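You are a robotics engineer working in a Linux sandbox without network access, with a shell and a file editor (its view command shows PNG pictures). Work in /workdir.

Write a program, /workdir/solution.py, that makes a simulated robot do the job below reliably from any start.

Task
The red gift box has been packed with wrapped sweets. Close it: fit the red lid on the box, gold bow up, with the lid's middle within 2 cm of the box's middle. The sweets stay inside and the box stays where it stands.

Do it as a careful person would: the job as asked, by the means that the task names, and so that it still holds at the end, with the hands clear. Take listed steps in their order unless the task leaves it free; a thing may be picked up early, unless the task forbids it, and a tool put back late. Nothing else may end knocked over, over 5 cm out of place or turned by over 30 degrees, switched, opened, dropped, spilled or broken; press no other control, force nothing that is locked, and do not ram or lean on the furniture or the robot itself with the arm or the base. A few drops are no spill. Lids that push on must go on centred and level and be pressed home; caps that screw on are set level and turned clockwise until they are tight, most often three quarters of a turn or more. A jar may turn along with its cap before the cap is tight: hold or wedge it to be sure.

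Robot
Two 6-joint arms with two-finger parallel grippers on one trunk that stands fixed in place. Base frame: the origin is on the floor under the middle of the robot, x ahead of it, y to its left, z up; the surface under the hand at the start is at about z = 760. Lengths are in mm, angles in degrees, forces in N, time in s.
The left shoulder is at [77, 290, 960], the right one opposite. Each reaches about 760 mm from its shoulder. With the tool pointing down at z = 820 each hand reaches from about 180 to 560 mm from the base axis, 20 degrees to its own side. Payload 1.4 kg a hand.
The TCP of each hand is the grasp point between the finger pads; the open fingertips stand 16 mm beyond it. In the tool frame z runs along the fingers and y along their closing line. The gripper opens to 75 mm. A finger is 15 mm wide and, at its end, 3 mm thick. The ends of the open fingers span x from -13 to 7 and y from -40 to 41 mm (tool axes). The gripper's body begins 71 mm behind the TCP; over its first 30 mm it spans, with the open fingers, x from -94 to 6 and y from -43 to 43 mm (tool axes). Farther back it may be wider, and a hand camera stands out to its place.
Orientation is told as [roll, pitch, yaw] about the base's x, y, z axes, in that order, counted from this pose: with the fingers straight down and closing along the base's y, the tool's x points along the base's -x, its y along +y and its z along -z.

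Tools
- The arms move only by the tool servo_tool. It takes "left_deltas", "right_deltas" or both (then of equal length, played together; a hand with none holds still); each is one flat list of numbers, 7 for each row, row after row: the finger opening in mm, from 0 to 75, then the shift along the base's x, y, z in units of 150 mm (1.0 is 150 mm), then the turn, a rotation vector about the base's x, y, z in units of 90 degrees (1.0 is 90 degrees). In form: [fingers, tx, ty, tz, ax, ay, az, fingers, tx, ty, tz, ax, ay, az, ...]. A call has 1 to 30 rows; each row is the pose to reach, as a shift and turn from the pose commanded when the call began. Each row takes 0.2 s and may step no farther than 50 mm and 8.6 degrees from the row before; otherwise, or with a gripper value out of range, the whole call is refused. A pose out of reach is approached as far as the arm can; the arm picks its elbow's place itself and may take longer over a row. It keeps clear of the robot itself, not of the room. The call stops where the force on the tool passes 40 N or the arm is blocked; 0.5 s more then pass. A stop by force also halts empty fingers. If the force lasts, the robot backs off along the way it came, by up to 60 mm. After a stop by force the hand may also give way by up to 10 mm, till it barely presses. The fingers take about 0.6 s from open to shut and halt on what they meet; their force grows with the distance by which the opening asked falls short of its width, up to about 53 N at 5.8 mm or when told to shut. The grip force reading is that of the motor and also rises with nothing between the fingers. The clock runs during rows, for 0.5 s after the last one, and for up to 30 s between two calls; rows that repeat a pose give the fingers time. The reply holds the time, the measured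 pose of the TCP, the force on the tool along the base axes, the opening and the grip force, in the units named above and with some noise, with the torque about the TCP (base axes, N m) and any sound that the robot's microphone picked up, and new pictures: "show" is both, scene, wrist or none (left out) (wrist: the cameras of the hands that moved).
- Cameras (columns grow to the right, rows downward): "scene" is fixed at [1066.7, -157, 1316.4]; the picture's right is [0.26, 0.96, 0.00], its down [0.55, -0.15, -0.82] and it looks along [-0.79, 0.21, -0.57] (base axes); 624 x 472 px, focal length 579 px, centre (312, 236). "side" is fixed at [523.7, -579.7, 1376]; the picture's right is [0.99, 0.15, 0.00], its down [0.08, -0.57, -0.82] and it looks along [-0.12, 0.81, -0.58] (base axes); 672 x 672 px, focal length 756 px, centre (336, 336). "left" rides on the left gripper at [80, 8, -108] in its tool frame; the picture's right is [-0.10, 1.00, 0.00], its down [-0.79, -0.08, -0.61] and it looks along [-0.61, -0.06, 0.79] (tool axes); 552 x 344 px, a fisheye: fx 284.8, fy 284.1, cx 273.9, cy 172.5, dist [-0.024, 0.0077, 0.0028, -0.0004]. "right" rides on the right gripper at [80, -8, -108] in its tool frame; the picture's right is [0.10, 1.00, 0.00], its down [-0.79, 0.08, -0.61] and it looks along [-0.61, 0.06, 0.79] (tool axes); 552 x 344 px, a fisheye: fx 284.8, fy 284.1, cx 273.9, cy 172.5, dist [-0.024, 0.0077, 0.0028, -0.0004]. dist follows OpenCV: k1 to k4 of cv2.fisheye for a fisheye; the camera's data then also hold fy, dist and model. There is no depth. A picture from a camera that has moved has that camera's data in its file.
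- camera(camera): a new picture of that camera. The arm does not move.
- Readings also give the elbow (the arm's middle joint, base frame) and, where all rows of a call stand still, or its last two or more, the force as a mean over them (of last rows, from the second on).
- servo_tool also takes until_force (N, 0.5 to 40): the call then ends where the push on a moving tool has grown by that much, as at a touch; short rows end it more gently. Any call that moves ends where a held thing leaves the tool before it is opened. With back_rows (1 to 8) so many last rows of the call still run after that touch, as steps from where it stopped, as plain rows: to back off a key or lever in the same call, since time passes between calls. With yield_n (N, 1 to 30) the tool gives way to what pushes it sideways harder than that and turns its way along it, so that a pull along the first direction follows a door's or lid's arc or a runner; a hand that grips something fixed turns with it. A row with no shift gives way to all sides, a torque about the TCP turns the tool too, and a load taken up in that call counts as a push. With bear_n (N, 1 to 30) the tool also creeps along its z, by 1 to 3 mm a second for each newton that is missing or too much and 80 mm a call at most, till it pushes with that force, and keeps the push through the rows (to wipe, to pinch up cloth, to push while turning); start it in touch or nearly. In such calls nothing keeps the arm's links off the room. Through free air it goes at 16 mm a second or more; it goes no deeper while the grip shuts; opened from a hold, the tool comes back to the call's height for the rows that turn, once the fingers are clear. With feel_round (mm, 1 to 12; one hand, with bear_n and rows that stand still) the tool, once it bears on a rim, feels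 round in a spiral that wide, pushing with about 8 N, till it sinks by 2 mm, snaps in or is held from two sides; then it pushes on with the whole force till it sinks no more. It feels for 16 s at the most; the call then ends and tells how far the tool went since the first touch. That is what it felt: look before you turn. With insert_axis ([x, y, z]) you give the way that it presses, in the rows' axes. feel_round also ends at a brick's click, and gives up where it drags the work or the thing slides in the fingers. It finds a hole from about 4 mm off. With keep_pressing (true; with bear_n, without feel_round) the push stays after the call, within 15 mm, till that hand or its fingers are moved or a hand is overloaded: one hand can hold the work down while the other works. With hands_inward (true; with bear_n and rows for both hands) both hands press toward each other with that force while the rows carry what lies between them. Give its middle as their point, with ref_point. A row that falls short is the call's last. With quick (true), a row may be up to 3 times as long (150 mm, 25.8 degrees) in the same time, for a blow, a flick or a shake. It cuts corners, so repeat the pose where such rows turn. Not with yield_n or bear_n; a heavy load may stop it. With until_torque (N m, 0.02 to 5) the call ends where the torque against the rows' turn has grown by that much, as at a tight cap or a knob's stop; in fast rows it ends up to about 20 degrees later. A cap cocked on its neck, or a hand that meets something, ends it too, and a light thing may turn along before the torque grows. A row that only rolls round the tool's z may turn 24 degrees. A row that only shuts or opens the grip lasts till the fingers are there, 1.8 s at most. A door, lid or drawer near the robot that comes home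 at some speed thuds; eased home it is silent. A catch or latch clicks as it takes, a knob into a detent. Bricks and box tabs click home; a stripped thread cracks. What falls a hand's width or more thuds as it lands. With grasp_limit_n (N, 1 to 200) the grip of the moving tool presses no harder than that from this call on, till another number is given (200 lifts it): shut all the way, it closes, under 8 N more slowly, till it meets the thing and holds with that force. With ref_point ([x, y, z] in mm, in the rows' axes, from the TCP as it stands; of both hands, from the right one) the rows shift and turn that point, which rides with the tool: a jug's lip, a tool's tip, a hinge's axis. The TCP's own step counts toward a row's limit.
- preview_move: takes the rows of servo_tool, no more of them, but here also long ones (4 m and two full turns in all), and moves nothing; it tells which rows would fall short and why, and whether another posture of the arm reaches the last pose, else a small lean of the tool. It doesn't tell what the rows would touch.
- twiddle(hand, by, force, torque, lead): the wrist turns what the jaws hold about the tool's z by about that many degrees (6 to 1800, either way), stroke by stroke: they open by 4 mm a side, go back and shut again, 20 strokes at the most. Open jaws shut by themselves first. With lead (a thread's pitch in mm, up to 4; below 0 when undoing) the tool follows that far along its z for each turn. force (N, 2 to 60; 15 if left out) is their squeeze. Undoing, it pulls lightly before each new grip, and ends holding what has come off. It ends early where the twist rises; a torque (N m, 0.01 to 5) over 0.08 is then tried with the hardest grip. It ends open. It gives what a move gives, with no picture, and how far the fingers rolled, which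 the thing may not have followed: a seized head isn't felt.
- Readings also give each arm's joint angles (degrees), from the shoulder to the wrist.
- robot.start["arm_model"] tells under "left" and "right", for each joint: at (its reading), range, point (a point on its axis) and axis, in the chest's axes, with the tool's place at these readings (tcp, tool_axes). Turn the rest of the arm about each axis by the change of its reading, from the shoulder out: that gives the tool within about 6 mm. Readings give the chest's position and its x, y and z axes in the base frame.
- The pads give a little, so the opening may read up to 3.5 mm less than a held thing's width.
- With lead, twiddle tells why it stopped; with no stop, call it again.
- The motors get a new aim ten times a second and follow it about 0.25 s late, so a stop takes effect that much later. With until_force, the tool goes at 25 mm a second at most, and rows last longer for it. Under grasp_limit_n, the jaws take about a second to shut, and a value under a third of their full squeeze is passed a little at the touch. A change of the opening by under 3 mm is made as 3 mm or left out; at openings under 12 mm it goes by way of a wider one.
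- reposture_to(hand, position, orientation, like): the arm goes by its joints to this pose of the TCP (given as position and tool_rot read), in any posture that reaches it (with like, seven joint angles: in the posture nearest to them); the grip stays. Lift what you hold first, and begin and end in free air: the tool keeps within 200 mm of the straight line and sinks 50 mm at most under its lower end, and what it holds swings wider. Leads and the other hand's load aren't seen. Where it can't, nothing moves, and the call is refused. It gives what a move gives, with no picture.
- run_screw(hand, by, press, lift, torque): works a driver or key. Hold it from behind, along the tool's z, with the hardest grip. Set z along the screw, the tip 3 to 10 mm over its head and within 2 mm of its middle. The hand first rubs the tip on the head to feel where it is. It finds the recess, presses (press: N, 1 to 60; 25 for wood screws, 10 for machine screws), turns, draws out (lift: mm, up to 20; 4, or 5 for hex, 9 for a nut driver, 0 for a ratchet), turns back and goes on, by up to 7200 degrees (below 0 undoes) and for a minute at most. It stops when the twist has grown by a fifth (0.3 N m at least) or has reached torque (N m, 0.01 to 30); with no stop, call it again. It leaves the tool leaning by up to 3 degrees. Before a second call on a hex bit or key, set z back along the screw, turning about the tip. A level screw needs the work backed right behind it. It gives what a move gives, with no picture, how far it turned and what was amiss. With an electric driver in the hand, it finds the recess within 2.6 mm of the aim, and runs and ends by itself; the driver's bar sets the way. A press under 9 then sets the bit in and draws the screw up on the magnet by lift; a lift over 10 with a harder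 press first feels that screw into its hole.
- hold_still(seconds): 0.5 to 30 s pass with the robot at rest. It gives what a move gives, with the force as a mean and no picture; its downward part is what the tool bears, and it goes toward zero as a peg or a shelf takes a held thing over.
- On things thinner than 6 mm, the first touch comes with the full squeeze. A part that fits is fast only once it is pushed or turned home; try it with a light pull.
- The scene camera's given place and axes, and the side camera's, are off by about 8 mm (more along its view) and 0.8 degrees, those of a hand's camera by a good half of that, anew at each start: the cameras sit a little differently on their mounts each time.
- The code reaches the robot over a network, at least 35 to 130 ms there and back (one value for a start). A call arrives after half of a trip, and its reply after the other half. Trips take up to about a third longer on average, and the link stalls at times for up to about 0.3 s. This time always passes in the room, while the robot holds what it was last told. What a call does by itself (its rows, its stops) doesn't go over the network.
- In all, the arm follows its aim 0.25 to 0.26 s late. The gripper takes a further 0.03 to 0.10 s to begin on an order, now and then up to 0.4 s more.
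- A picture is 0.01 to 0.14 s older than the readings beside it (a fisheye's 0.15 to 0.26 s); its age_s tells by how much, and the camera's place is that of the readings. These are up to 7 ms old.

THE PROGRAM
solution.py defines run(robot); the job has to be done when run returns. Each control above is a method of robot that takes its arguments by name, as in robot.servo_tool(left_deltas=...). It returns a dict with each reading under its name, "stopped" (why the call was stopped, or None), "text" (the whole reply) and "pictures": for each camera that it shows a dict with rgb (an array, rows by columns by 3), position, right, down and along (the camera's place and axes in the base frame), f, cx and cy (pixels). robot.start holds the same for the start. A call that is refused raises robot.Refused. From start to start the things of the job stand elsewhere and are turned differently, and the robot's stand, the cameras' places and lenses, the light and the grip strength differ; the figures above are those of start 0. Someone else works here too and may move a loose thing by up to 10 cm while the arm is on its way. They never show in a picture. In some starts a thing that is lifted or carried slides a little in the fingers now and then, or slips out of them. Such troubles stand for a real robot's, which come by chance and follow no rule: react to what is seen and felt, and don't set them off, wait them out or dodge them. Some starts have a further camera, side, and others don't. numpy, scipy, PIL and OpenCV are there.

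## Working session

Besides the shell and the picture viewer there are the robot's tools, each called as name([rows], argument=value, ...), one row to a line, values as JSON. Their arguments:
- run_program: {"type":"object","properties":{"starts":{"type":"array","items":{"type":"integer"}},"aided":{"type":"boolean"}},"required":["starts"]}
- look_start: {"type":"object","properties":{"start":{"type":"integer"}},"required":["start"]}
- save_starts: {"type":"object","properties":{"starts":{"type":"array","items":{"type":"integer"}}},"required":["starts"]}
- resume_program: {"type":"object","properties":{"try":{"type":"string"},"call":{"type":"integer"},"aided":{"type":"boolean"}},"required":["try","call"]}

Start 0 reads:
t: 0.0
left_position: [309.7, 126.1, 968.8]
left_tool_rot: [0.1, -0.4, -0.2]
left_wrist_force: [1.5, 0.6, -0.8]
left_torque: [0.03, 0.01, 0.0]
left_grip_width: 75.0
left_grip_force: 0.0
left_joint angles: [30.8, 15.0, 0.0, 90.1, 74.7, 90.3, 30.6]
left_elbow: [136.0, 255.0, 1215.2]
right_position: [309.8, -122.1, 968.8]
right_tool_rot: [0.5, -0.1, 0.2]
right_wrist_force: [-0.1, -0.6, 0.4]
right_torque: [0.02, -0.01, 0.0]
right_grip_width: 75.0
right_grip_force: 0.0
right_joint angles: [31.0, 15.4, 0.0, 89.6, 74.7, 89.6, 30.8]
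right_elbow: [137.1, -254.0, 1215.0]
chest position: [0.1, -0.3, 960.2]
chest axes: [[1.0, -0.0002, 0.0], [0.0002, 1.0, 0.0], [0.0, 0.0, 1.0]]
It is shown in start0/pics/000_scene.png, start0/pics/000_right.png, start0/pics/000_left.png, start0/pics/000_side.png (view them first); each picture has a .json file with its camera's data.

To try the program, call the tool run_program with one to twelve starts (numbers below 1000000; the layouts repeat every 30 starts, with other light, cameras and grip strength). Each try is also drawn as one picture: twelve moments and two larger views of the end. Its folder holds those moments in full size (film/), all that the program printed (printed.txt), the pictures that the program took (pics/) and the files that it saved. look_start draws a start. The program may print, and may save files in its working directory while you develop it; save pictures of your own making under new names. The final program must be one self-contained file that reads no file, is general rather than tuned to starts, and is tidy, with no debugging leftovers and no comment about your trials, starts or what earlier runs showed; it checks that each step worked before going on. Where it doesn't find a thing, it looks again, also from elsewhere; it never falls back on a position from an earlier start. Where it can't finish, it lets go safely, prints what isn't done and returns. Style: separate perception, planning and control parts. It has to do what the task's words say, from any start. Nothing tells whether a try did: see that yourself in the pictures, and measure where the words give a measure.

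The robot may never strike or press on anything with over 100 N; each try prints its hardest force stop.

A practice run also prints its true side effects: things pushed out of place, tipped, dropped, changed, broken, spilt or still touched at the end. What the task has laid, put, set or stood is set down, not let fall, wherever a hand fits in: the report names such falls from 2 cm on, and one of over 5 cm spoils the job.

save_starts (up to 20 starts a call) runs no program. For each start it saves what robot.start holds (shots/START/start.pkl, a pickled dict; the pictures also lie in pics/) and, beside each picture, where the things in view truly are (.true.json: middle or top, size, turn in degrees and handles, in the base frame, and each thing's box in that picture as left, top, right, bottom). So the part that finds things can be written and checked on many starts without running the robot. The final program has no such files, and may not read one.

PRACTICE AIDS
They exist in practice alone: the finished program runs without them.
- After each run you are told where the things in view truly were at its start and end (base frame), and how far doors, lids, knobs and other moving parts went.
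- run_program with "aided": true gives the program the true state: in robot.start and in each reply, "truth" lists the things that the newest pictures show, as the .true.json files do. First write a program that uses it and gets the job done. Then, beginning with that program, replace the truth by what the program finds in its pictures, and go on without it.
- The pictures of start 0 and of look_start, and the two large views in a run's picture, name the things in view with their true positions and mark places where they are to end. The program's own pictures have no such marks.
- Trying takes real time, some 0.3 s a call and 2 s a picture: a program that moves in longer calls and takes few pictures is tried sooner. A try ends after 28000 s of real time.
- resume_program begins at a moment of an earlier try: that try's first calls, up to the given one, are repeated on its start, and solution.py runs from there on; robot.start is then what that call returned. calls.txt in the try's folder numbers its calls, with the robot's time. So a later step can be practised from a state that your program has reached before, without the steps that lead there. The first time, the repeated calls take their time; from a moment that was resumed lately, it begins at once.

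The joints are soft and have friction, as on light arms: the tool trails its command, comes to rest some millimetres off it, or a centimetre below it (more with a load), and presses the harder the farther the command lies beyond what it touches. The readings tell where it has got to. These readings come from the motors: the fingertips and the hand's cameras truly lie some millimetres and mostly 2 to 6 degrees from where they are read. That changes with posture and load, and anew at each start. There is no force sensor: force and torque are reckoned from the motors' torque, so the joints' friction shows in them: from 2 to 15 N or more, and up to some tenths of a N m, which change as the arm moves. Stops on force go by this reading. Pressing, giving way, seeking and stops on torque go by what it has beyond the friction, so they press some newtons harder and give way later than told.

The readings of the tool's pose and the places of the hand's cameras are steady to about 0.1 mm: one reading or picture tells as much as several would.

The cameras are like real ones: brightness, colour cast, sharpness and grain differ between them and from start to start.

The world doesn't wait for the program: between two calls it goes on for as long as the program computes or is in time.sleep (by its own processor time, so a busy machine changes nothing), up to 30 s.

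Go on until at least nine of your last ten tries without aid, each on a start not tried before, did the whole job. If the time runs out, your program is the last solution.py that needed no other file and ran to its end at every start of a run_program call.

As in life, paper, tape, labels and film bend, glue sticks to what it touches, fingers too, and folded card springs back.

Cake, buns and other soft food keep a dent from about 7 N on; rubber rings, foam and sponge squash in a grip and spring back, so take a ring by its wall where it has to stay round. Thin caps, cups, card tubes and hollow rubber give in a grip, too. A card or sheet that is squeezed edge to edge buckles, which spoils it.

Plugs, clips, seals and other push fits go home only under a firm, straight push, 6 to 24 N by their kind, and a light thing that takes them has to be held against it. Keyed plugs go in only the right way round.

```bash
cd /workdir; ls -laR . | head -50; cat start0/pics/*.json; nproc; free -g; python3 -c "import cv2, scipy, numpy; print(cv2.__version__, scipy.__version__, numpy.__version__)"; python3 --version
```

```text
.:
total 16
drwxr-xr-x  4 agent agent 4096 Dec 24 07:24 .
drwxr-xr-x 22 root  root  4096 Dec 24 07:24 ..
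drwxr-xr-x  2 agent agent 4096 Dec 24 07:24 pics
drwxr-xr-x  3 agent agent 4096 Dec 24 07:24 start0

./pics:
total 8
drwxr-xr-x 2 agent agent 4096 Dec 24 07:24 .
drwxr-xr-x 4 agent agent 4096 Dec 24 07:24 ..

./start0:
total 12
drwxr-xr-x 3 agent agent 4096 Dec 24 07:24 .
drwxr-xr-x 4 agent agent 4096 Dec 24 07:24 ..
drwxr-xr-x 2 agent agent 4096 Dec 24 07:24 pics

./start0/pics:
total 1524
drwxr-xr-x 2 agent agent   4096 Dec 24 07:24 .
drwxr-xr-x 3 agent agent   4096 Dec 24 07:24 ..
-rw-r--r-- 1 agent agent    271 Jan  1  1970 000_left.json
-rw-r--r-- 1 agent agent 253669 Jan  1  1970 000_left.png
-rw-r--r-- 1 agent agent    271 Jan  1  1970 000_right.json
-rw-r--r-- 1 agent agent 295321 Jan  1  1970 000_right.png
-rw-r--r-- 1 agent agent    196 Jan  1  1970 000_scene.json
-rw-r--r-- 1 agent agent 417594 Jan  1  1970 000_scene.png
-rw-r--r-- 1 agent agent    195 Jan  1  1970 000_side.json
-rw-r--r-- 1 agent agent 561830 Jan  1  1970 000_side.png
{"position": [229.9, 133.7, 1076.4], "right": [0.101, 0.9949, 0.0035], "down": [0.783, -0.0816, 0.6166], "along": [0.6137, -0.0596, -0.7873], "f": 284.8, "cx": 273.9, "cy": 172.5, "fy": 284.1, "dist": [-0.024, 0.0077, 0.0028, -0.0004], "model": "fisheye", "age_s": 0.175}{"position": [229.8, -131.4, 1076.0], "right": [-0.101, 0.9949, 0.0103], "down": [0.786, 0.0735, 0.6138], "along": [0.6098, 0.0702, -0.7894], "f": 284.8, "cx": 273.9, "cy": 172.5, "fy": 284.1, "dist": [-0.024, 0.0077, 0.0028, -0.0004], "model": "fisheye", "age_s": 0.182}{"position": [1066.7, -157.0, 1316.4], "right": [0.2621, 0.965, 0.0], "down": [0.5543, -0.1506, -0.8186], "along": [-0.7899, 0.2146, -0.5744], "f": 578.9, "cx": 312.0, "cy": 236.0, "age_s": 0.084}{"position": [523.7, -579.7, 1376.0], "right": [0.9891, 0.1472, 0.0], "down": [0.0849, -0.5705, -0.8169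], "along": [-0.1202, 0.808, -0.5768], "f": 756.4, "cx": 336.0, "cy": 336.0, "age_s": 0.067}2
               total        used        free      shared  buff/cache   available
Mem:               3           0           3           0           0           3
Swap:              0           0           0
4.12.0 1.16.1 2.3.5
Python 3.13.15
```

View /workdir/start0/pics/000_scene.png

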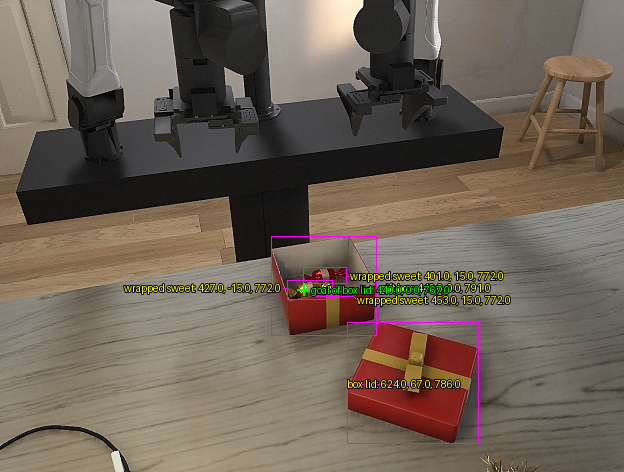

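View /workdir/start0/pics/000_side.png

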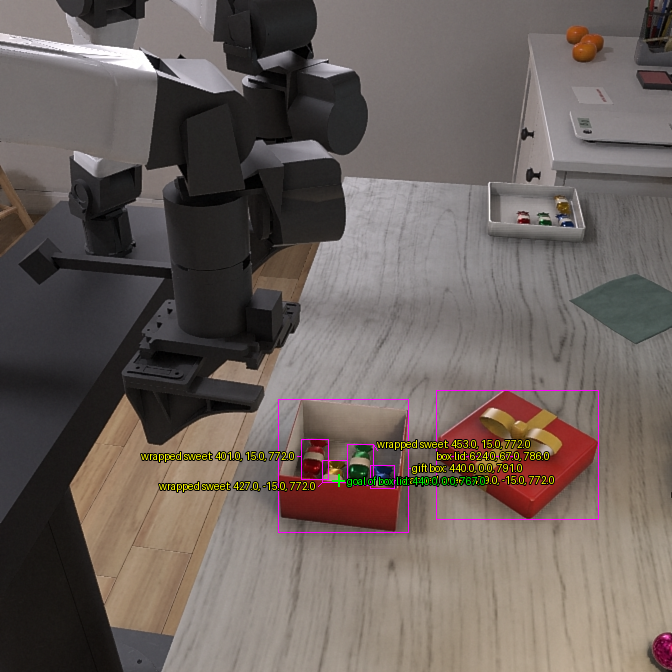

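View /workdir/start0/pics/000_left.png

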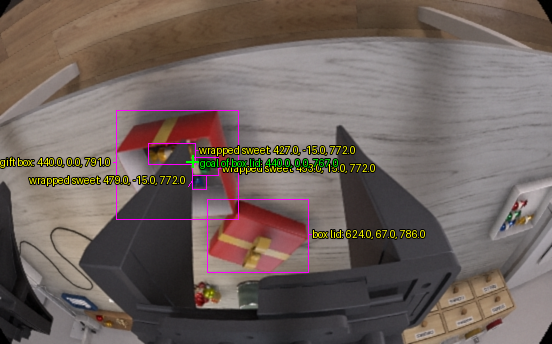

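View /workdir/start0/pics/000_right.png

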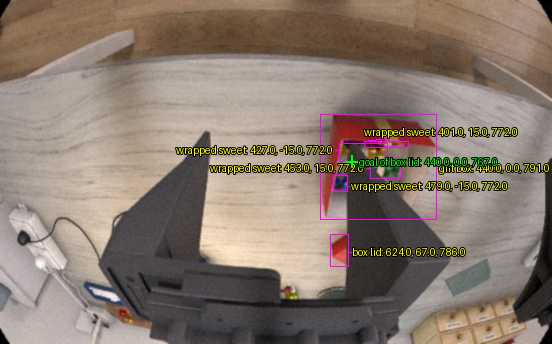

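save_starts(starts=[0,1,2,3,4,5,6,7,8,9,10,11,12,13,14,15,16,17,18,19])

```text
shots/0: start.pkl, pics/000_scene.true.json, pics/000_right.true.json, pics/000_left.true.json, pics/000_side.true.json
shots/1: start.pkl, pics/000_scene.true.json, pics/000_right.true.json, pics/000_left.true.json, pics/000_side.true.json
shots/2: start.pkl, pics/000_scene.true.json, pics/000_right.true.json, pics/000_left.true.json, pics/000_side.true.json
shots/3: start.pkl, pics/000_scene.true.json, pics/000_right.true.json, pics/000_left.true.json, pics/000_side.true.json
shots/4: start.pkl, pics/000_scene.true.json, pics/000_right.true.json, pics/000_left.true.json, pics/000_side.true.json
shots/5: start.pkl, pics/000_scene.true.json, pics/000_right.true.json, pics/000_left.true.json, pics/000_side.true.json
shots/6: start.pkl, pics/000_scene.true.json, pics/000_right.true.json, pics/000_left.true.json, pics/000_side.true.json
shots/7: start.pkl, pics/000_scene.true.json, pics/000_right.true.json, pics/000_left.true.json, pics/000_side.true.json
shots/8: start.pkl, pics/000_scene.true.json, pics/000_right.true.json, pics/000_left.true.json, pics/000_side.true.json
shots/9: start.pkl, pics/000_scene.true.json, pics/000_right.true.json, pics/000_left.true.json, pics/000_side.true.json
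shots/10: start.pkl, pics/000_scene.true.json, pics/000_right.true.json, pics/000_left.true.json, pics/000_side.true.json
shots/11: start.pkl, pics/000_scene.true.json, pics/000_right.true.json, pics/000_left.true.json, pics/000_side.true.json
shots/12: start.pkl, pics/000_scene.true.json, pics/000_right.true.json, pics/000_left.true.json, pics/000_side.true.json
shots/13: start.pkl, pics/000_scene.true.json, pics/000_right.true.json, pics/000_left.true.json, pics/000_side.true.json
shots/14: start.pkl, pics/000_scene.true.json, pics/000_right.true.json, pics/000_left.true.json, pics/000_side.true.json
shots/15: start.pkl, pics/000_scene.true.json, pics/000_right.true.json, pics/000_left.true.json, pics/000_side.true.json
shots/16: start.pkl, pics/000_scene.true.json, pics/000_right.true.json, pics/000_left.true.json, pics/000_side.true.json
shots/17: start.pkl, pics/000_scene.true.json, pics/000_right.true.json, pics/000_left.true.json, pics/000_side.true.json
shots/18: start.pkl, pics/000_scene.true.json, pics/000_right.true.json, pics/000_left.true.json, pics/000_side.true.json
shots/19: start.pkl, pics/000_scene.true.json, pics/000_right.true.json, pics/000_left.true.json, pics/000_side.true.json
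```

```bash
cd /workdir; ls -R shots/0; cat shots/0/pics/000_scene.true.json; python3 -c "
import pickle
s=pickle.load(open('shots/0/start.pkl','rb'))
for k,v in s.items():
    if k=='pictures':
        for c,p in v.items():
            print(c,{kk:(vv.shape if kk=='rgb' else vv) for kk,vv in p.items()})
    else: print(k,repr(v))
"
```

```text
shots/0:
pics
start.pkl

shots/0/pics:
000_left.json
000_left.png
000_left.true.json
000_right.json
000_right.png
000_right.true.json
000_scene.json
000_scene.png
000_scene.true.json
000_side.json
000_side.png
000_side.true.json
{"time_s": 0.0, "things": [{"name": "box lid", "centre": [624.0, 67.0, 786.0], "size": [129.0, 129.0, 52.0], "yaw": 142.0, "tilt": 0, "foot_top_z": [760.0, 812.0], "box": [347, 322, 478, 443]}, {"name": "gift box", "centre": [440.0, 0.0, 791.0], "size": [121.0, 121.0, 62.0], "yaw": -90.0, "tilt": 0, "foot_top_z": [760.0, 822.0], "box": [271, 236, 376, 335]}, {"name": "wrapped sweet", "centre": [401.0, 15.0, 772.0], "size": [61.0, 21.0, 16.0], "yaw": -90.0, "tilt": 0, "foot_top_z": [764.0, 780.0], "box": [303, 267, 346, 283]}, {"name": "wrapped sweet", "centre": [427.0, -15.0, 772.0], "size": [61.0, 21.0, 16.0], "yaw": -90.0, "tilt": 0, "foot_top_z": [764.0, 780.0], "box": [287, 280, 332, 299]}, {"name": "wrapped sweet", "centre": [453.0, 15.0, 772.0], "size": [61.0, 21.0, 16.0], "yaw": -90.0, "tilt": 0, "foot_top_z": [764.0, 780.0], "box": [311, 288, 353, 296]}, {"name": "wrapped sweet", "centre": [479.0, -15.0, 772.0], "size": [61.0, 21.0, 16.0], "yaw": -90.0, "tilt": 0, "foot_top_z": [764.0, 780.0]}]}stopped None
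text 't: 0.0\nleft_position: [309.7, 126.1, 968.8]\nleft_tool_rot: [0.1, -0.4, -0.2]\nleft_wrist_force: [1.5, 0.6, -0.8]\nleft_torque: [0.03, 0.01, 0.0]\nleft_grip_width: 75.0\nleft_grip_force: 0.0\nleft_joint angles: [30.8, 15.0, 0.0, 90.1, 74.7, 90.3, 30.6]\nleft_elbow: [136.0, 255.0, 1215.2]\nright_position: [309.8, -122.1, 968.8]\nright_tool_rot: [0.5, -0.1, 0.2]\nright_wrist_force: [-0.1, -0.6, 0.4]\nright_torque: [0.02, -0.01, 0.0]\nright_grip_width: 75.0\nright_grip_force: 0.0\nright_joint angles: [31.0, 15.4, 0.0, 89.6, 74.7, 89.6, 30.8]\nright_elbow: [137.1, -254.0, 1215.0]\nchest position: [0.1, -0.3, 960.2]\nchest axes: [[1.0, -0.0002, 0.0], [0.0002, 1.0, 0.0], [0.0, 0.0, 1.0]]'
t 0.0
left_position [309.7, 126.1, 968.8]
left_tool_rot [0.1, -0.4, -0.2]
left_wrist_force [1.5, 0.6, -0.8]
left_torque [0.03, 0.01, 0.0]
left_grip_width 75.0
left_grip_force 0.0
left_joint angles [30.8, 15.0, 0.0, 90.1, 74.7, 90.3, 30.6]
left_elbow [136.0, 255.0, 1215.2]
right_position [309.8, -122.1, 968.8]
right_tool_rot [0.5, -0.1, 0.2]
right_wrist_force [-0.1, -0.6, 0.4]
right_torque [0.02, -0.01, 0.0]
right_grip_width 75.0
right_grip_force 0.0
right_joint angles [31.0, 15.4, 0.0, 89.6, 74.7, 89.6, 30.8]
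right_elbow [137.1, -254.0, 1215.0]
chest position [0.1, -0.3, 960.2]
chest axes [[1.0, -0.0002, 0.0], [0.0002, 1.0, 0.0], [0.0, 0.0, 1.0]]
scene {'position': array([1066.7, -157. , 1316.4]), 'right': array([0.2621, 0.965 , 0.    ]), 'down': array([ 0.5543, -0.1506, -0.8186]), 'along': array([-0.7899,  0.2146, -0.5744]), 'f': 578.9, 'cx': 312.0, 'cy': 236.0, 'age_s': 0.084, 'rgb': (472, 624, 3)}
right {'position': array([ 229.8, -131.4, 1076. ]), 'right': array([-0.101 ,  0.9949,  0.0103]), 'down': array([0.786 , 0.0735, 0.6138]), 'along': array([ 0.6098,  0.0702, -0.7894]), 'f': 284.8, 'cx': 273.9, 'cy': 172.5, 'fy': 284.1, 'dist': array([-0.024 ,  0.0077,  0.0028, -0.0004]), 'model': 'fisheye', 'age_s': 0.182, 'rgb': (344, 552, 3)}
left {'position': array([ 229.9,  133.7, 1076.4]), 'right': array([0.101 , 0.9949, 0.0035]), 'down': array([ 0.783 , -0.0816,  0.6166]), 'along': array([ 0.6137, -0.0596, -0.7873]), 'f': 284.8, 'cx': 273.9, 'cy': 172.5, 'fy': 284.1, 'dist': array([-0.024 ,  0.0077,  0.0028, -0.0004]), 'model': 'fisheye', 'age_s': 0.175, 'rgb': (344, 552, 3)}
side {'position': array([ 523.7, -579.7, 1376. ]), 'right': array([0.9891, 0.1472, 0.    ]), 'down': array([ 0.0849, -0.5705, -0.8169]), 'along': array([-0.1202,  0.808 , -0.5768]), 'f': 756.4, 'cx': 336.0, 'cy': 336.0, 'age_s': 0.067, 'rgb': (672, 672, 3)}
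arm_model {'left': {'at': [30.77, 14.96, 0.0, 90.08, 74.68, 90.25, 30.56], 'range': [[-148.0, 173.0], [-88.0, 118.0], [0.0, 0.0], [2.0, 175.0], [-88.0, 88.0], [2.0, 178.0], [-118.0, 118.0]], 'point': [[60.0, 300.0, -40.9], [77.2, 289.7, 0.0], [77.2, 289.7, 0.0], [135.7, 254.9, 255.0], [352.4, 125.9, 249.4], [386.7, 105.5, 175.6], [353.0, 125.7, 140.1]], 'axis': [[0.0, 0.0, -1.0], [0.5116, 0.8592, 0.0], [0.0, 0.0, 0.0], [0.5116, 0.8592, 0.0], [0.5116, 0.8592, 0.0], [0.8592, -0.5116, 0.0049], [-0.0064, -0.0013, 1.0]], 'slides': [False, False, False, False, False, False, False], 'tcp': [309.8, 126.1, 8.9], 'tool_axes': [[-1.0, 0.0036, -0.0064], [0.0036, 1.0, 0.0013], [0.0064, 0.0013, -1.0]]}, 'right': {'at': [31.03, 15.4, 0.0, 89.59, 74.66, 89.6, 30.83], 'range': [[-148.0, 173.0], [-88.0, 118.0], [0.0, 0.0], [2.0, 175.0], [-88.0, 88.0], [2.0, 178.0], [-118.0, 118.0]], 'point': [[60.0, -300.0, -40.9], [77.1, -289.7, 0.0], [77.1, -289.7, 0.0], [137.2, -253.5, 254.5], [353.3, -123.6, 249.1], [387.5, -103.0, 175.4], [353.7, -123.0, 139.8]], 'axis': [[0.0, 0.0, 1.0], [-0.5155, 0.8569, 0.0], [0.0, 0.0, 0.0], [-0.5155, 0.8569, 0.0], [-0.5155, 0.8569, 0.0], [-0.8569, -0.5154, -0.0061], [0.0016, 0.0091, -1.0]], 'slides': [False, False, False, False, False, False, False], 'tcp': [310.0, -122.0, 8.8], 'tool_axes': [[-1.0, -0.0035, -0.0017], [-0.0035, 1.0, 0.0091], [0.0016, 0.0091, -1.0]]}}
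```

save_starts(starts=[20,21,22,23,24,25,26,27,28,29,30,31,32,33,34,35,36,37,38,39])

```text
shots/20: start.pkl, pics/000_scene.true.json, pics/000_right.true.json, pics/000_left.true.json, pics/000_side.true.json
shots/21: start.pkl, pics/000_scene.true.json, pics/000_right.true.json, pics/000_left.true.json, pics/000_side.true.json
shots/22: start.pkl, pics/000_scene.true.json, pics/000_right.true.json, pics/000_left.true.json, pics/000_side.true.json
shots/23: start.pkl, pics/000_scene.true.json, pics/000_right.true.json, pics/000_left.true.json, pics/000_side.true.json
shots/24: start.pkl, pics/000_scene.true.json, pics/000_right.true.json, pics/000_left.true.json, pics/000_side.true.json
shots/25: start.pkl, pics/000_scene.true.json, pics/000_right.true.json, pics/000_left.true.json, pics/000_side.true.json
shots/26: start.pkl, pics/000_scene.true.json, pics/000_right.true.json, pics/000_left.true.json, pics/000_side.true.json
shots/27: start.pkl, pics/000_scene.true.json, pics/000_right.true.json, pics/000_left.true.json, pics/000_side.true.json
shots/28: start.pkl, pics/000_scene.true.json, pics/000_right.true.json, pics/000_left.true.json, pics/000_side.true.json
shots/29: start.pkl, pics/000_scene.true.json, pics/000_right.true.json, pics/000_left.true.json, pics/000_side.true.json
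shots/30: start.pkl, pics/000_scene.true.json, pics/000_right.true.json, pics/000_left.true.json, pics/000_side.true.json
shots/31: start.pkl, pics/000_scene.true.json, pics/000_right.true.json, pics/000_left.true.json, pics/000_side.true.json
shots/32: start.pkl, pics/000_scene.true.json, pics/000_right.true.json, pics/000_left.true.json, pics/000_side.true.json
shots/33: start.pkl, pics/000_scene.true.json, pics/000_right.true.json, pics/000_left.true.json, pics/000_side.true.json
shots/34: start.pkl, pics/000_scene.true.json, pics/000_right.true.json, pics/000_left.true.json, pics/000_side.true.json
shots/35: start.pkl, pics/000_scene.true.json, pics/000_right.true.json, pics/000_left.true.json, pics/000_side.true.json
shots/36: start.pkl, pics/000_scene.true.json, pics/000_right.true.json, pics/000_left.true.json, pics/000_side.true.json
shots/37: start.pkl, pics/000_scene.true.json, pics/000_right.true.json, pics/000_left.true.json, pics/000_side.true.json
shots/38: start.pkl, pics/000_scene.true.json, pics/000_right.true.json, pics/000_left.true.json, pics/000_side.true.json
shots/39: start.pkl, pics/000_scene.true.json, pics/000_right.true.json, pics/000_left.true.json, pics/000_side.true.json
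```

```bash
cd /workdir; cat > summ.py <<'E'
import pickle, json, glob, os, numpy as np
for i in sorted(int(x) for x in os.listdir('shots')):
    s=pickle.load(open(f'shots/{i}/start.pkl','rb'))
    th={}
    for f in glob.glob(f'shots/{i}/pics/*.true.json'):
        for t in json.load(open(f))['things']:
            th.setdefault(t['name'],t)
    l=th.get('box lid');b=th.get('gift box')
    print(i,list(s['pictures']),'lid',l['centre'],l['size'],l['yaw'],l['tilt'],l['foot_top_z'],'box',b['centre'],b['size'],b['yaw'],b['foot_top_z'],[k for k in th if k not in('box lid','gift box','wrapped sweet')], s['left_position'], s['pictures']['scene']['position'])
E
python3 summ.py
```

```text
0 ['scene', 'right', 'left', 'side'] lid [624.0, 67.0, 786.0] [129.0, 129.0, 52.0] 142.0 0 [760.0, 812.0] box [440.0, 0.0, 791.0] [121.0, 121.0, 62.0] -90.0 [760.0, 822.0] [] [309.7, 126.1, 968.8] [1066.7 -157.  1316.4]
1 ['scene', 'right', 'left', 'side'] lid [613.0, 67.0, 786.0] [129.0, 129.0, 52.0] 62.0 0 [760.0, 812.0] box [440.0, 0.0, 791.0] [121.0, 121.0, 62.0] -90.0 [760.0, 822.0] [] [305.1, 133.0, 990.2] [1003.7  -47.1 1414.3]
2 ['scene', 'right', 'left', 'side'] lid [610.0, 17.0, 786.0] [129.0, 129.0, 52.0] 100.0 0 [760.0, 812.0] box [390.0, -50.0, 791.0] [121.0, 121.0, 62.0] -90.0 [760.0, 822.0] ['glitter bauble', 'hot glue stick'] [301.6, 144.3, 968.9] [ 991.5 -297.7 1312.3]
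3 ['scene', 'right', 'left', 'side'] lid [646.0, 169.0, 786.0] [129.0, 129.0, 52.0] -69.0 0 [760.0, 812.0] box [440.0, 50.0, 791.0] [121.0, 121.0, 62.0] -90.0 [760.0, 822.0] ['glue gun switch'] [313.3, 241.4, 1029.8] [ 980.9  176.9 1465. ]
4 ['scene', 'right', 'left', 'side'] lid [729.0, 70.0, 786.0] [129.0, 129.0, 52.0] 9.0 0 [760.0, 812.0] box [490.0, -50.0, 791.0] [121.0, 121.0, 62.0] -90.0 [760.0, 822.0] ['left table drawer'] [348.1, 187.4, 968.6] [1021.9  -49.8 1504.6]
5 ['scene', 'right', 'left', 'side'] lid [660.0, 141.0, 786.0] [129.0, 129.0, 52.0] -7.0 0 [760.0, 812.0] box [490.0, 50.0, 791.0] [121.0, 121.0, 62.0] -90.0 [760.0, 822.0] [] [344.0, 192.7, 968.4] [1094.8   62.9 1331.8]
6 ['scene', 'right', 'left', 'side'] lid [629.0, 66.0, 786.0] [129.0, 129.0, 52.0] -34.0 0 [760.0, 812.0] box [440.0, 0.0, 791.0] [121.0, 121.0, 62.0] -90.0 [760.0, 822.0] [] [300.5, 144.7, 968.8] [1032.4  271.7 1348.3]
7 ['scene', 'right', 'left', 'side'] lid [559.0, 16.0, 786.0] [129.0, 129.0, 52.0] -75.0 0 [760.0, 812.0] box [390.0, 0.0, 791.0] [121.0, 121.0, 62.0] -90.0 [760.0, 822.0] ['glue gun switch', 'glitter bauble', 'hot glue stick'] [307.3, 127.3, 969.2] [ 931.4  336.1 1323.5]
8 ['scene', 'right', 'left', 'side'] lid [606.0, 59.0, 786.0] [129.0, 129.0, 52.0] 63.0 0 [760.0, 812.0] box [440.0, -50.0, 791.0] [121.0, 121.0, 62.0] -90.0 [760.0, 822.0] ['left table drawer'] [304.5, 135.5, 968.3] [ 854.    70.2 1540.8]
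9 ['scene', 'right', 'left', 'side'] lid [665.0, 54.0, 786.0] [129.0, 129.0, 52.0] 69.0 0 [760.0, 812.0] box [490.0, 0.0, 791.0] [121.0, 121.0, 62.0] -90.0 [760.0, 822.0] [] [290.3, 163.0, 991.7] [1107.4   34.5 1350. ]
10 ['scene', 'right', 'left', 'side'] lid [616.0, -14.0, 786.0] [129.0, 129.0, 52.0] 24.0 0 [760.0, 812.0] box [440.0, -50.0, 791.0] [121.0, 121.0, 62.0] -90.0 [760.0, 822.0] [] [316.3, 111.3, 968.7] [1051.8  107.4 1351.4]
11 ['scene', 'right', 'left', 'side'] lid [560.0, 72.0, 786.0] [129.0, 129.0, 52.0] -139.0 0 [760.0, 812.0] box [390.0, 0.0, 791.0] [121.0, 121.0, 62.0] -90.0 [760.0, 822.0] ['glue gun switch', 'hot glue stick', 'glitter bauble'] [301.1, 143.3, 969.1] [ 718.2  378.4 1492.9]
12 ['scene', 'right', 'left', 'side'] lid [600.0, 43.0, 786.0] [129.0, 129.0, 52.0] -116.0 0 [760.0, 812.0] box [440.0, 0.0, 791.0] [121.0, 121.0, 62.0] -90.0 [760.0, 822.0] [] [307.5, 126.6, 969.1] [ 942.4  223.2 1420.6]
13 ['scene', 'right', 'left', 'side'] lid [578.0, 127.0, 786.0] [129.0, 129.0, 52.0] 11.0 0 [760.0, 812.0] box [390.0, 50.0, 791.0] [121.0, 121.0, 62.0] -90.0 [760.0, 822.0] ['glue gun switch', 'hot glue stick', 'glitter bauble', 'glue gun', 'glue gun trigger'] [343.6, 199.1, 968.7] [ 885.2 -104.9 1467.1]
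14 ['scene', 'right', 'left', 'side'] lid [643.0, 105.0, 786.0] [129.0, 129.0, 52.0] -39.0 0 [760.0, 812.0] box [440.0, 50.0, 791.0] [121.0, 121.0, 62.0] -90.0 [760.0, 822.0] ['glue gun switch'] [346.5, 189.8, 968.4] [1048.1  294.3 1341.1]
15 ['scene', 'right', 'left', 'side'] lid [604.0, 45.0, 786.0] [129.0, 129.0, 52.0] -62.0 0 [760.0, 812.0] box [390.0, 0.0, 791.0] [121.0, 121.0, 62.0] -90.0 [760.0, 822.0] ['glue gun switch', 'hot glue stick', 'glitter bauble'] [340.3, 199.8, 969.0] [ 910.3 -136.6 1492.7]
16 ['scene', 'right', 'left', 'side'] lid [586.0, 140.0, 786.0] [129.0, 129.0, 52.0] -144.0 0 [760.0, 812.0] box [390.0, 50.0, 791.0] [121.0, 121.0, 62.0] -90.0 [760.0, 822.0] [] [289.4, 162.6, 989.6] [ 660.4  477.9 1536. ]
17 ['scene', 'right', 'left', 'side'] lid [566.0, 150.0, 786.0] [129.0, 129.0, 52.0] 74.0 0 [760.0, 812.0] box [390.0, 50.0, 791.0] [121.0, 121.0, 62.0] -90.0 [760.0, 822.0] [] [324.0, 224.7, 968.1] [ 913.   305.3 1412.7]
18 ['scene', 'right', 'left', 'side'] lid [650.0, 69.0, 786.0] [129.0, 129.0, 52.0] -17.0 0 [760.0, 812.0] box [490.0, -50.0, 791.0] [121.0, 121.0, 62.0] -90.0 [760.0, 822.0] [] [303.3, 136.0, 968.9] [1038.2 -281.1 1303.9]
19 ['scene', 'right', 'left', 'side'] lid [622.0, 41.0, 786.0] [129.0, 129.0, 52.0] -56.0 0 [760.0, 812.0] box [440.0, -50.0, 791.0] [121.0, 121.0, 62.0] -90.0 [760.0, 822.0] ['left table drawer'] [297.6, 154.6, 968.4] [1066.1  194.5 1307.9]
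20 ['scene', 'right', 'left', 'side'] lid [579.0, 143.0, 786.0] [129.0, 129.0, 52.0] 5.0 0 [760.0, 812.0] box [390.0, 0.0, 791.0] [121.0, 121.0, 62.0] -90.0 [760.0, 822.0] [] [296.0, 152.7, 967.8] [ 851.  -126.3 1488.4]
21 ['scene', 'right', 'left', 'side'] lid [683.0, 144.0, 786.0] [129.0, 129.0, 52.0] -42.0 0 [760.0, 812.0] box [490.0, 50.0, 791.0] [121.0, 121.0, 62.0] -90.0 [760.0, 822.0] [] [292.5, 159.8, 1020.9] [1009.4  -63.4 1472.1]
22 ['scene', 'right', 'left', 'side'] lid [681.0, 78.0, 786.0] [129.0, 129.0, 52.0] -32.0 0 [760.0, 812.0] box [490.0, 0.0, 791.0] [121.0, 121.0, 62.0] -90.0 [760.0, 822.0] [] [290.4, 165.3, 994.1] [ 963.7  447.7 1363.8]
23 ['scene', 'right', 'left', 'side'] lid [611.0, 92.0, 786.0] [129.0, 129.0, 52.0] -24.0 0 [760.0, 812.0] box [440.0, 50.0, 791.0] [121.0, 121.0, 62.0] -90.0 [760.0, 822.0] [] [300.7, 141.8, 968.7] [ 863.3  127.1 1539.9]
24 ['scene', 'right', 'left', 'side'] lid [605.0, 55.0, 786.0] [129.0, 129.0, 52.0] -134.0 0 [760.0, 812.0] box [440.0, 0.0, 791.0] [121.0, 121.0, 62.0] -90.0 [760.0, 822.0] [] [292.2, 159.0, 1015.5] [1050.   266.1 1293.3]
25 ['scene', 'right', 'left', 'side'] lid [619.0, 111.0, 786.0] [129.0, 129.0, 52.0] 3.0 0 [760.0, 812.0] box [440.0, 0.0, 791.0] [121.0, 121.0, 62.0] -90.0 [760.0, 822.0] [] [288.1, 167.3, 1006.8] [1.0019e+03 1.1000e+00 1.3962e+03]
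26 ['scene', 'right', 'left', 'side'] lid [646.0, 10.0, 786.0] [129.0, 129.0, 52.0] -82.0 0 [760.0, 812.0] box [440.0, 0.0, 791.0] [121.0, 121.0, 62.0] -90.0 [760.0, 822.0] [] [256.5, 96.4, 1001.9] [1025.3  314.4 1298.9]
27 ['scene', 'right', 'left', 'side'] lid [685.0, 13.0, 786.0] [129.0, 129.0, 52.0] 139.0 0 [760.0, 812.0] box [490.0, -50.0, 791.0] [121.0, 121.0, 62.0] -90.0 [760.0, 822.0] [] [302.0, 144.4, 968.4] [ 708.8  440.3 1513.5]
28 ['scene', 'right', 'left', 'side'] lid [530.0, 35.0, 786.0] [129.0, 129.0, 52.0] -2.0 0 [760.0, 812.0] box [390.0, 0.0, 791.0] [121.0, 121.0, 62.0] -90.0 [760.0, 822.0] ['hot glue stick', 'glitter bauble'] [312.0, 119.9, 969.1] [ 931.7  270.4 1803.1]
29 ['scene', 'right', 'left', 'side'] lid [662.0, 3.0, 786.0] [129.0, 129.0, 52.0] 170.0 0 [760.0, 812.0] box [440.0, -50.0, 791.0] [121.0, 121.0, 62.0] -90.0 [760.0, 822.0] [] [321.6, 91.8, 968.9] [ 974.2 -143.3 1480.6]
30 ['scene', 'right', 'left', 'side'] lid [624.0, 67.0, 786.0] [129.0, 129.0, 52.0] 142.0 0 [760.0, 812.0] box [440.0, 0.0, 791.0] [121.0, 121.0, 62.0] -90.0 [760.0, 822.0] [] [303.3, 140.8, 968.8] [1009.6  255.5 1360.2]
31 ['scene', 'right', 'left', 'side'] lid [613.0, 67.0, 786.0] [129.0, 129.0, 52.0] 62.0 0 [760.0, 812.0] box [440.0, 0.0, 791.0] [121.0, 121.0, 62.0] -90.0 [760.0, 822.0] [] [249.0, 114.8, 1025.7] [ 741.4  377.7 1528. ]
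32 ['scene', 'right', 'left', 'side'] lid [610.0, 17.0, 786.0] [129.0, 129.0, 52.0] 100.0 0 [760.0, 812.0] box [390.0, -50.0, 791.0] [121.0, 121.0, 62.0] -90.0 [760.0, 822.0] ['glue gun switch', 'glitter bauble'] [301.3, 142.1, 969.1] [ 844.5  294.4 1497.3]
33 ['scene', 'right', 'left', 'side'] lid [646.0, 169.0, 786.0] [129.0, 129.0, 52.0] -69.0 0 [760.0, 812.0] box [440.0, 50.0, 791.0] [121.0, 121.0, 62.0] -90.0 [760.0, 822.0] ['left table drawer'] [325.7, 224.6, 1001.9] [ 965.   284.2 1465.2]
34 ['scene', 'right', 'left', 'side'] lid [729.0, 70.0, 786.0] [129.0, 129.0, 52.0] 9.0 0 [760.0, 812.0] box [490.0, -50.0, 791.0] [121.0, 121.0, 62.0] -90.0 [760.0, 822.0] [] [310.2, 120.0, 968.8] [1072.2  276.2 1384.1]
35 ['scene', 'right', 'left', 'side'] lid [660.0, 141.0, 786.0] [129.0, 129.0, 52.0] -7.0 0 [760.0, 812.0] box [490.0, 50.0, 791.0] [121.0, 121.0, 62.0] -90.0 [760.0, 822.0] [] [347.9, 185.2, 968.8] [1068.1 -100.  1338.7]
36 ['scene', 'right', 'left', 'side'] lid [629.0, 66.0, 786.0] [129.0, 129.0, 52.0] -34.0 0 [760.0, 812.0] box [440.0, 0.0, 791.0] [121.0, 121.0, 62.0] -90.0 [760.0, 822.0] [] [308.4, 125.6, 1002.2] [ 931.2  288.7 1448.3]
37 ['scene', 'right', 'left', 'side'] lid [559.0, 16.0, 786.0] [129.0, 129.0, 52.0] -74.0 0 [760.0, 812.0] box [390.0, 0.0, 791.0] [121.0, 121.0, 62.0] -90.0 [760.0, 822.0] [] [294.9, 154.9, 1003.4] [ 633.5  586.8 1373.5]
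38 ['scene', 'right', 'left', 'side'] lid [606.0, 59.0, 786.0] [129.0, 129.0, 52.0] 63.0 0 [760.0, 812.0] box [440.0, -50.0, 791.0] [121.0, 121.0, 62.0] -90.0 [760.0, 822.0] [] [345.8, 188.5, 968.6] [1044.6  140.6 1342.7]
39 ['scene', 'right', 'left', 'side'] lid [665.0, 54.0, 786.0] [129.0, 129.0, 52.0] 69.0 0 [760.0, 812.0] box [490.0, 0.0, 791.0] [121.0, 121.0, 62.0] -90.0 [760.0, 822.0] [] [295.6, 153.6, 968.5] [1080.7  -33.5 1381.3]
```

```bash
cd /workdir; mkdir -p viz; cat > mont.py <<'E'
import pickle, numpy as np, cv2, sys
def mont(ids, cam, cols, scale, out):
    ims=[]
    for i in ids:
        s=pickle.load(open(f'shots/{i}/start.pkl','rb'))
        im=s['pictures'][cam]['rgb'][:,:,::-1].copy()
        im=cv2.resize(im,None,fx=scale,fy=scale,interpolation=cv2.INTER_AREA)
        cv2.putText(im,str(i),(5,20),0,0.7,(0,255,255),2)
        ims.append(im)
    h=max(i.shape[0] for i in ims); w=max(i.shape[1] for i in ims)
    rows=(len(ims)+cols-1)//cols
    M=np.zeros((rows*h,cols*w,3),np.uint8)
    for k,im in enumerate(ims):
        M[k//cols*h:k//cols*h+im.shape[0],k%cols*w:k%cols*w+im.shape[1]]=im
    cv2.imwrite(out,M)
mont(range(1,21),'scene',5,0.62,'viz/scene_a.png')
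mont(range(1,13),'side',4,0.7,'viz/side_a.png')
s=pickle.load(open('shots/0/start.pkl','rb'))
a=s['pictures']['side']['rgb'][370:540,420:620,::-1]
b=s['pictures']['scene']['rgb'][300:470,320:520,::-1]
c=s['pictures']['side']['rgb'][380:550,250:450,::-1]
d=s['pictures']['scene']['rgb'][200:370,230:430,::-1]
cv2.imwrite('viz/z0.png',cv2.resize(np.vstack([np.hstack([a,b]),np.hstack([c,d])]),None,fx=4,fy=4,interpolation=cv2.INTER_CUBIC))
E
python3 mont.py
```

```text
(no output)
```

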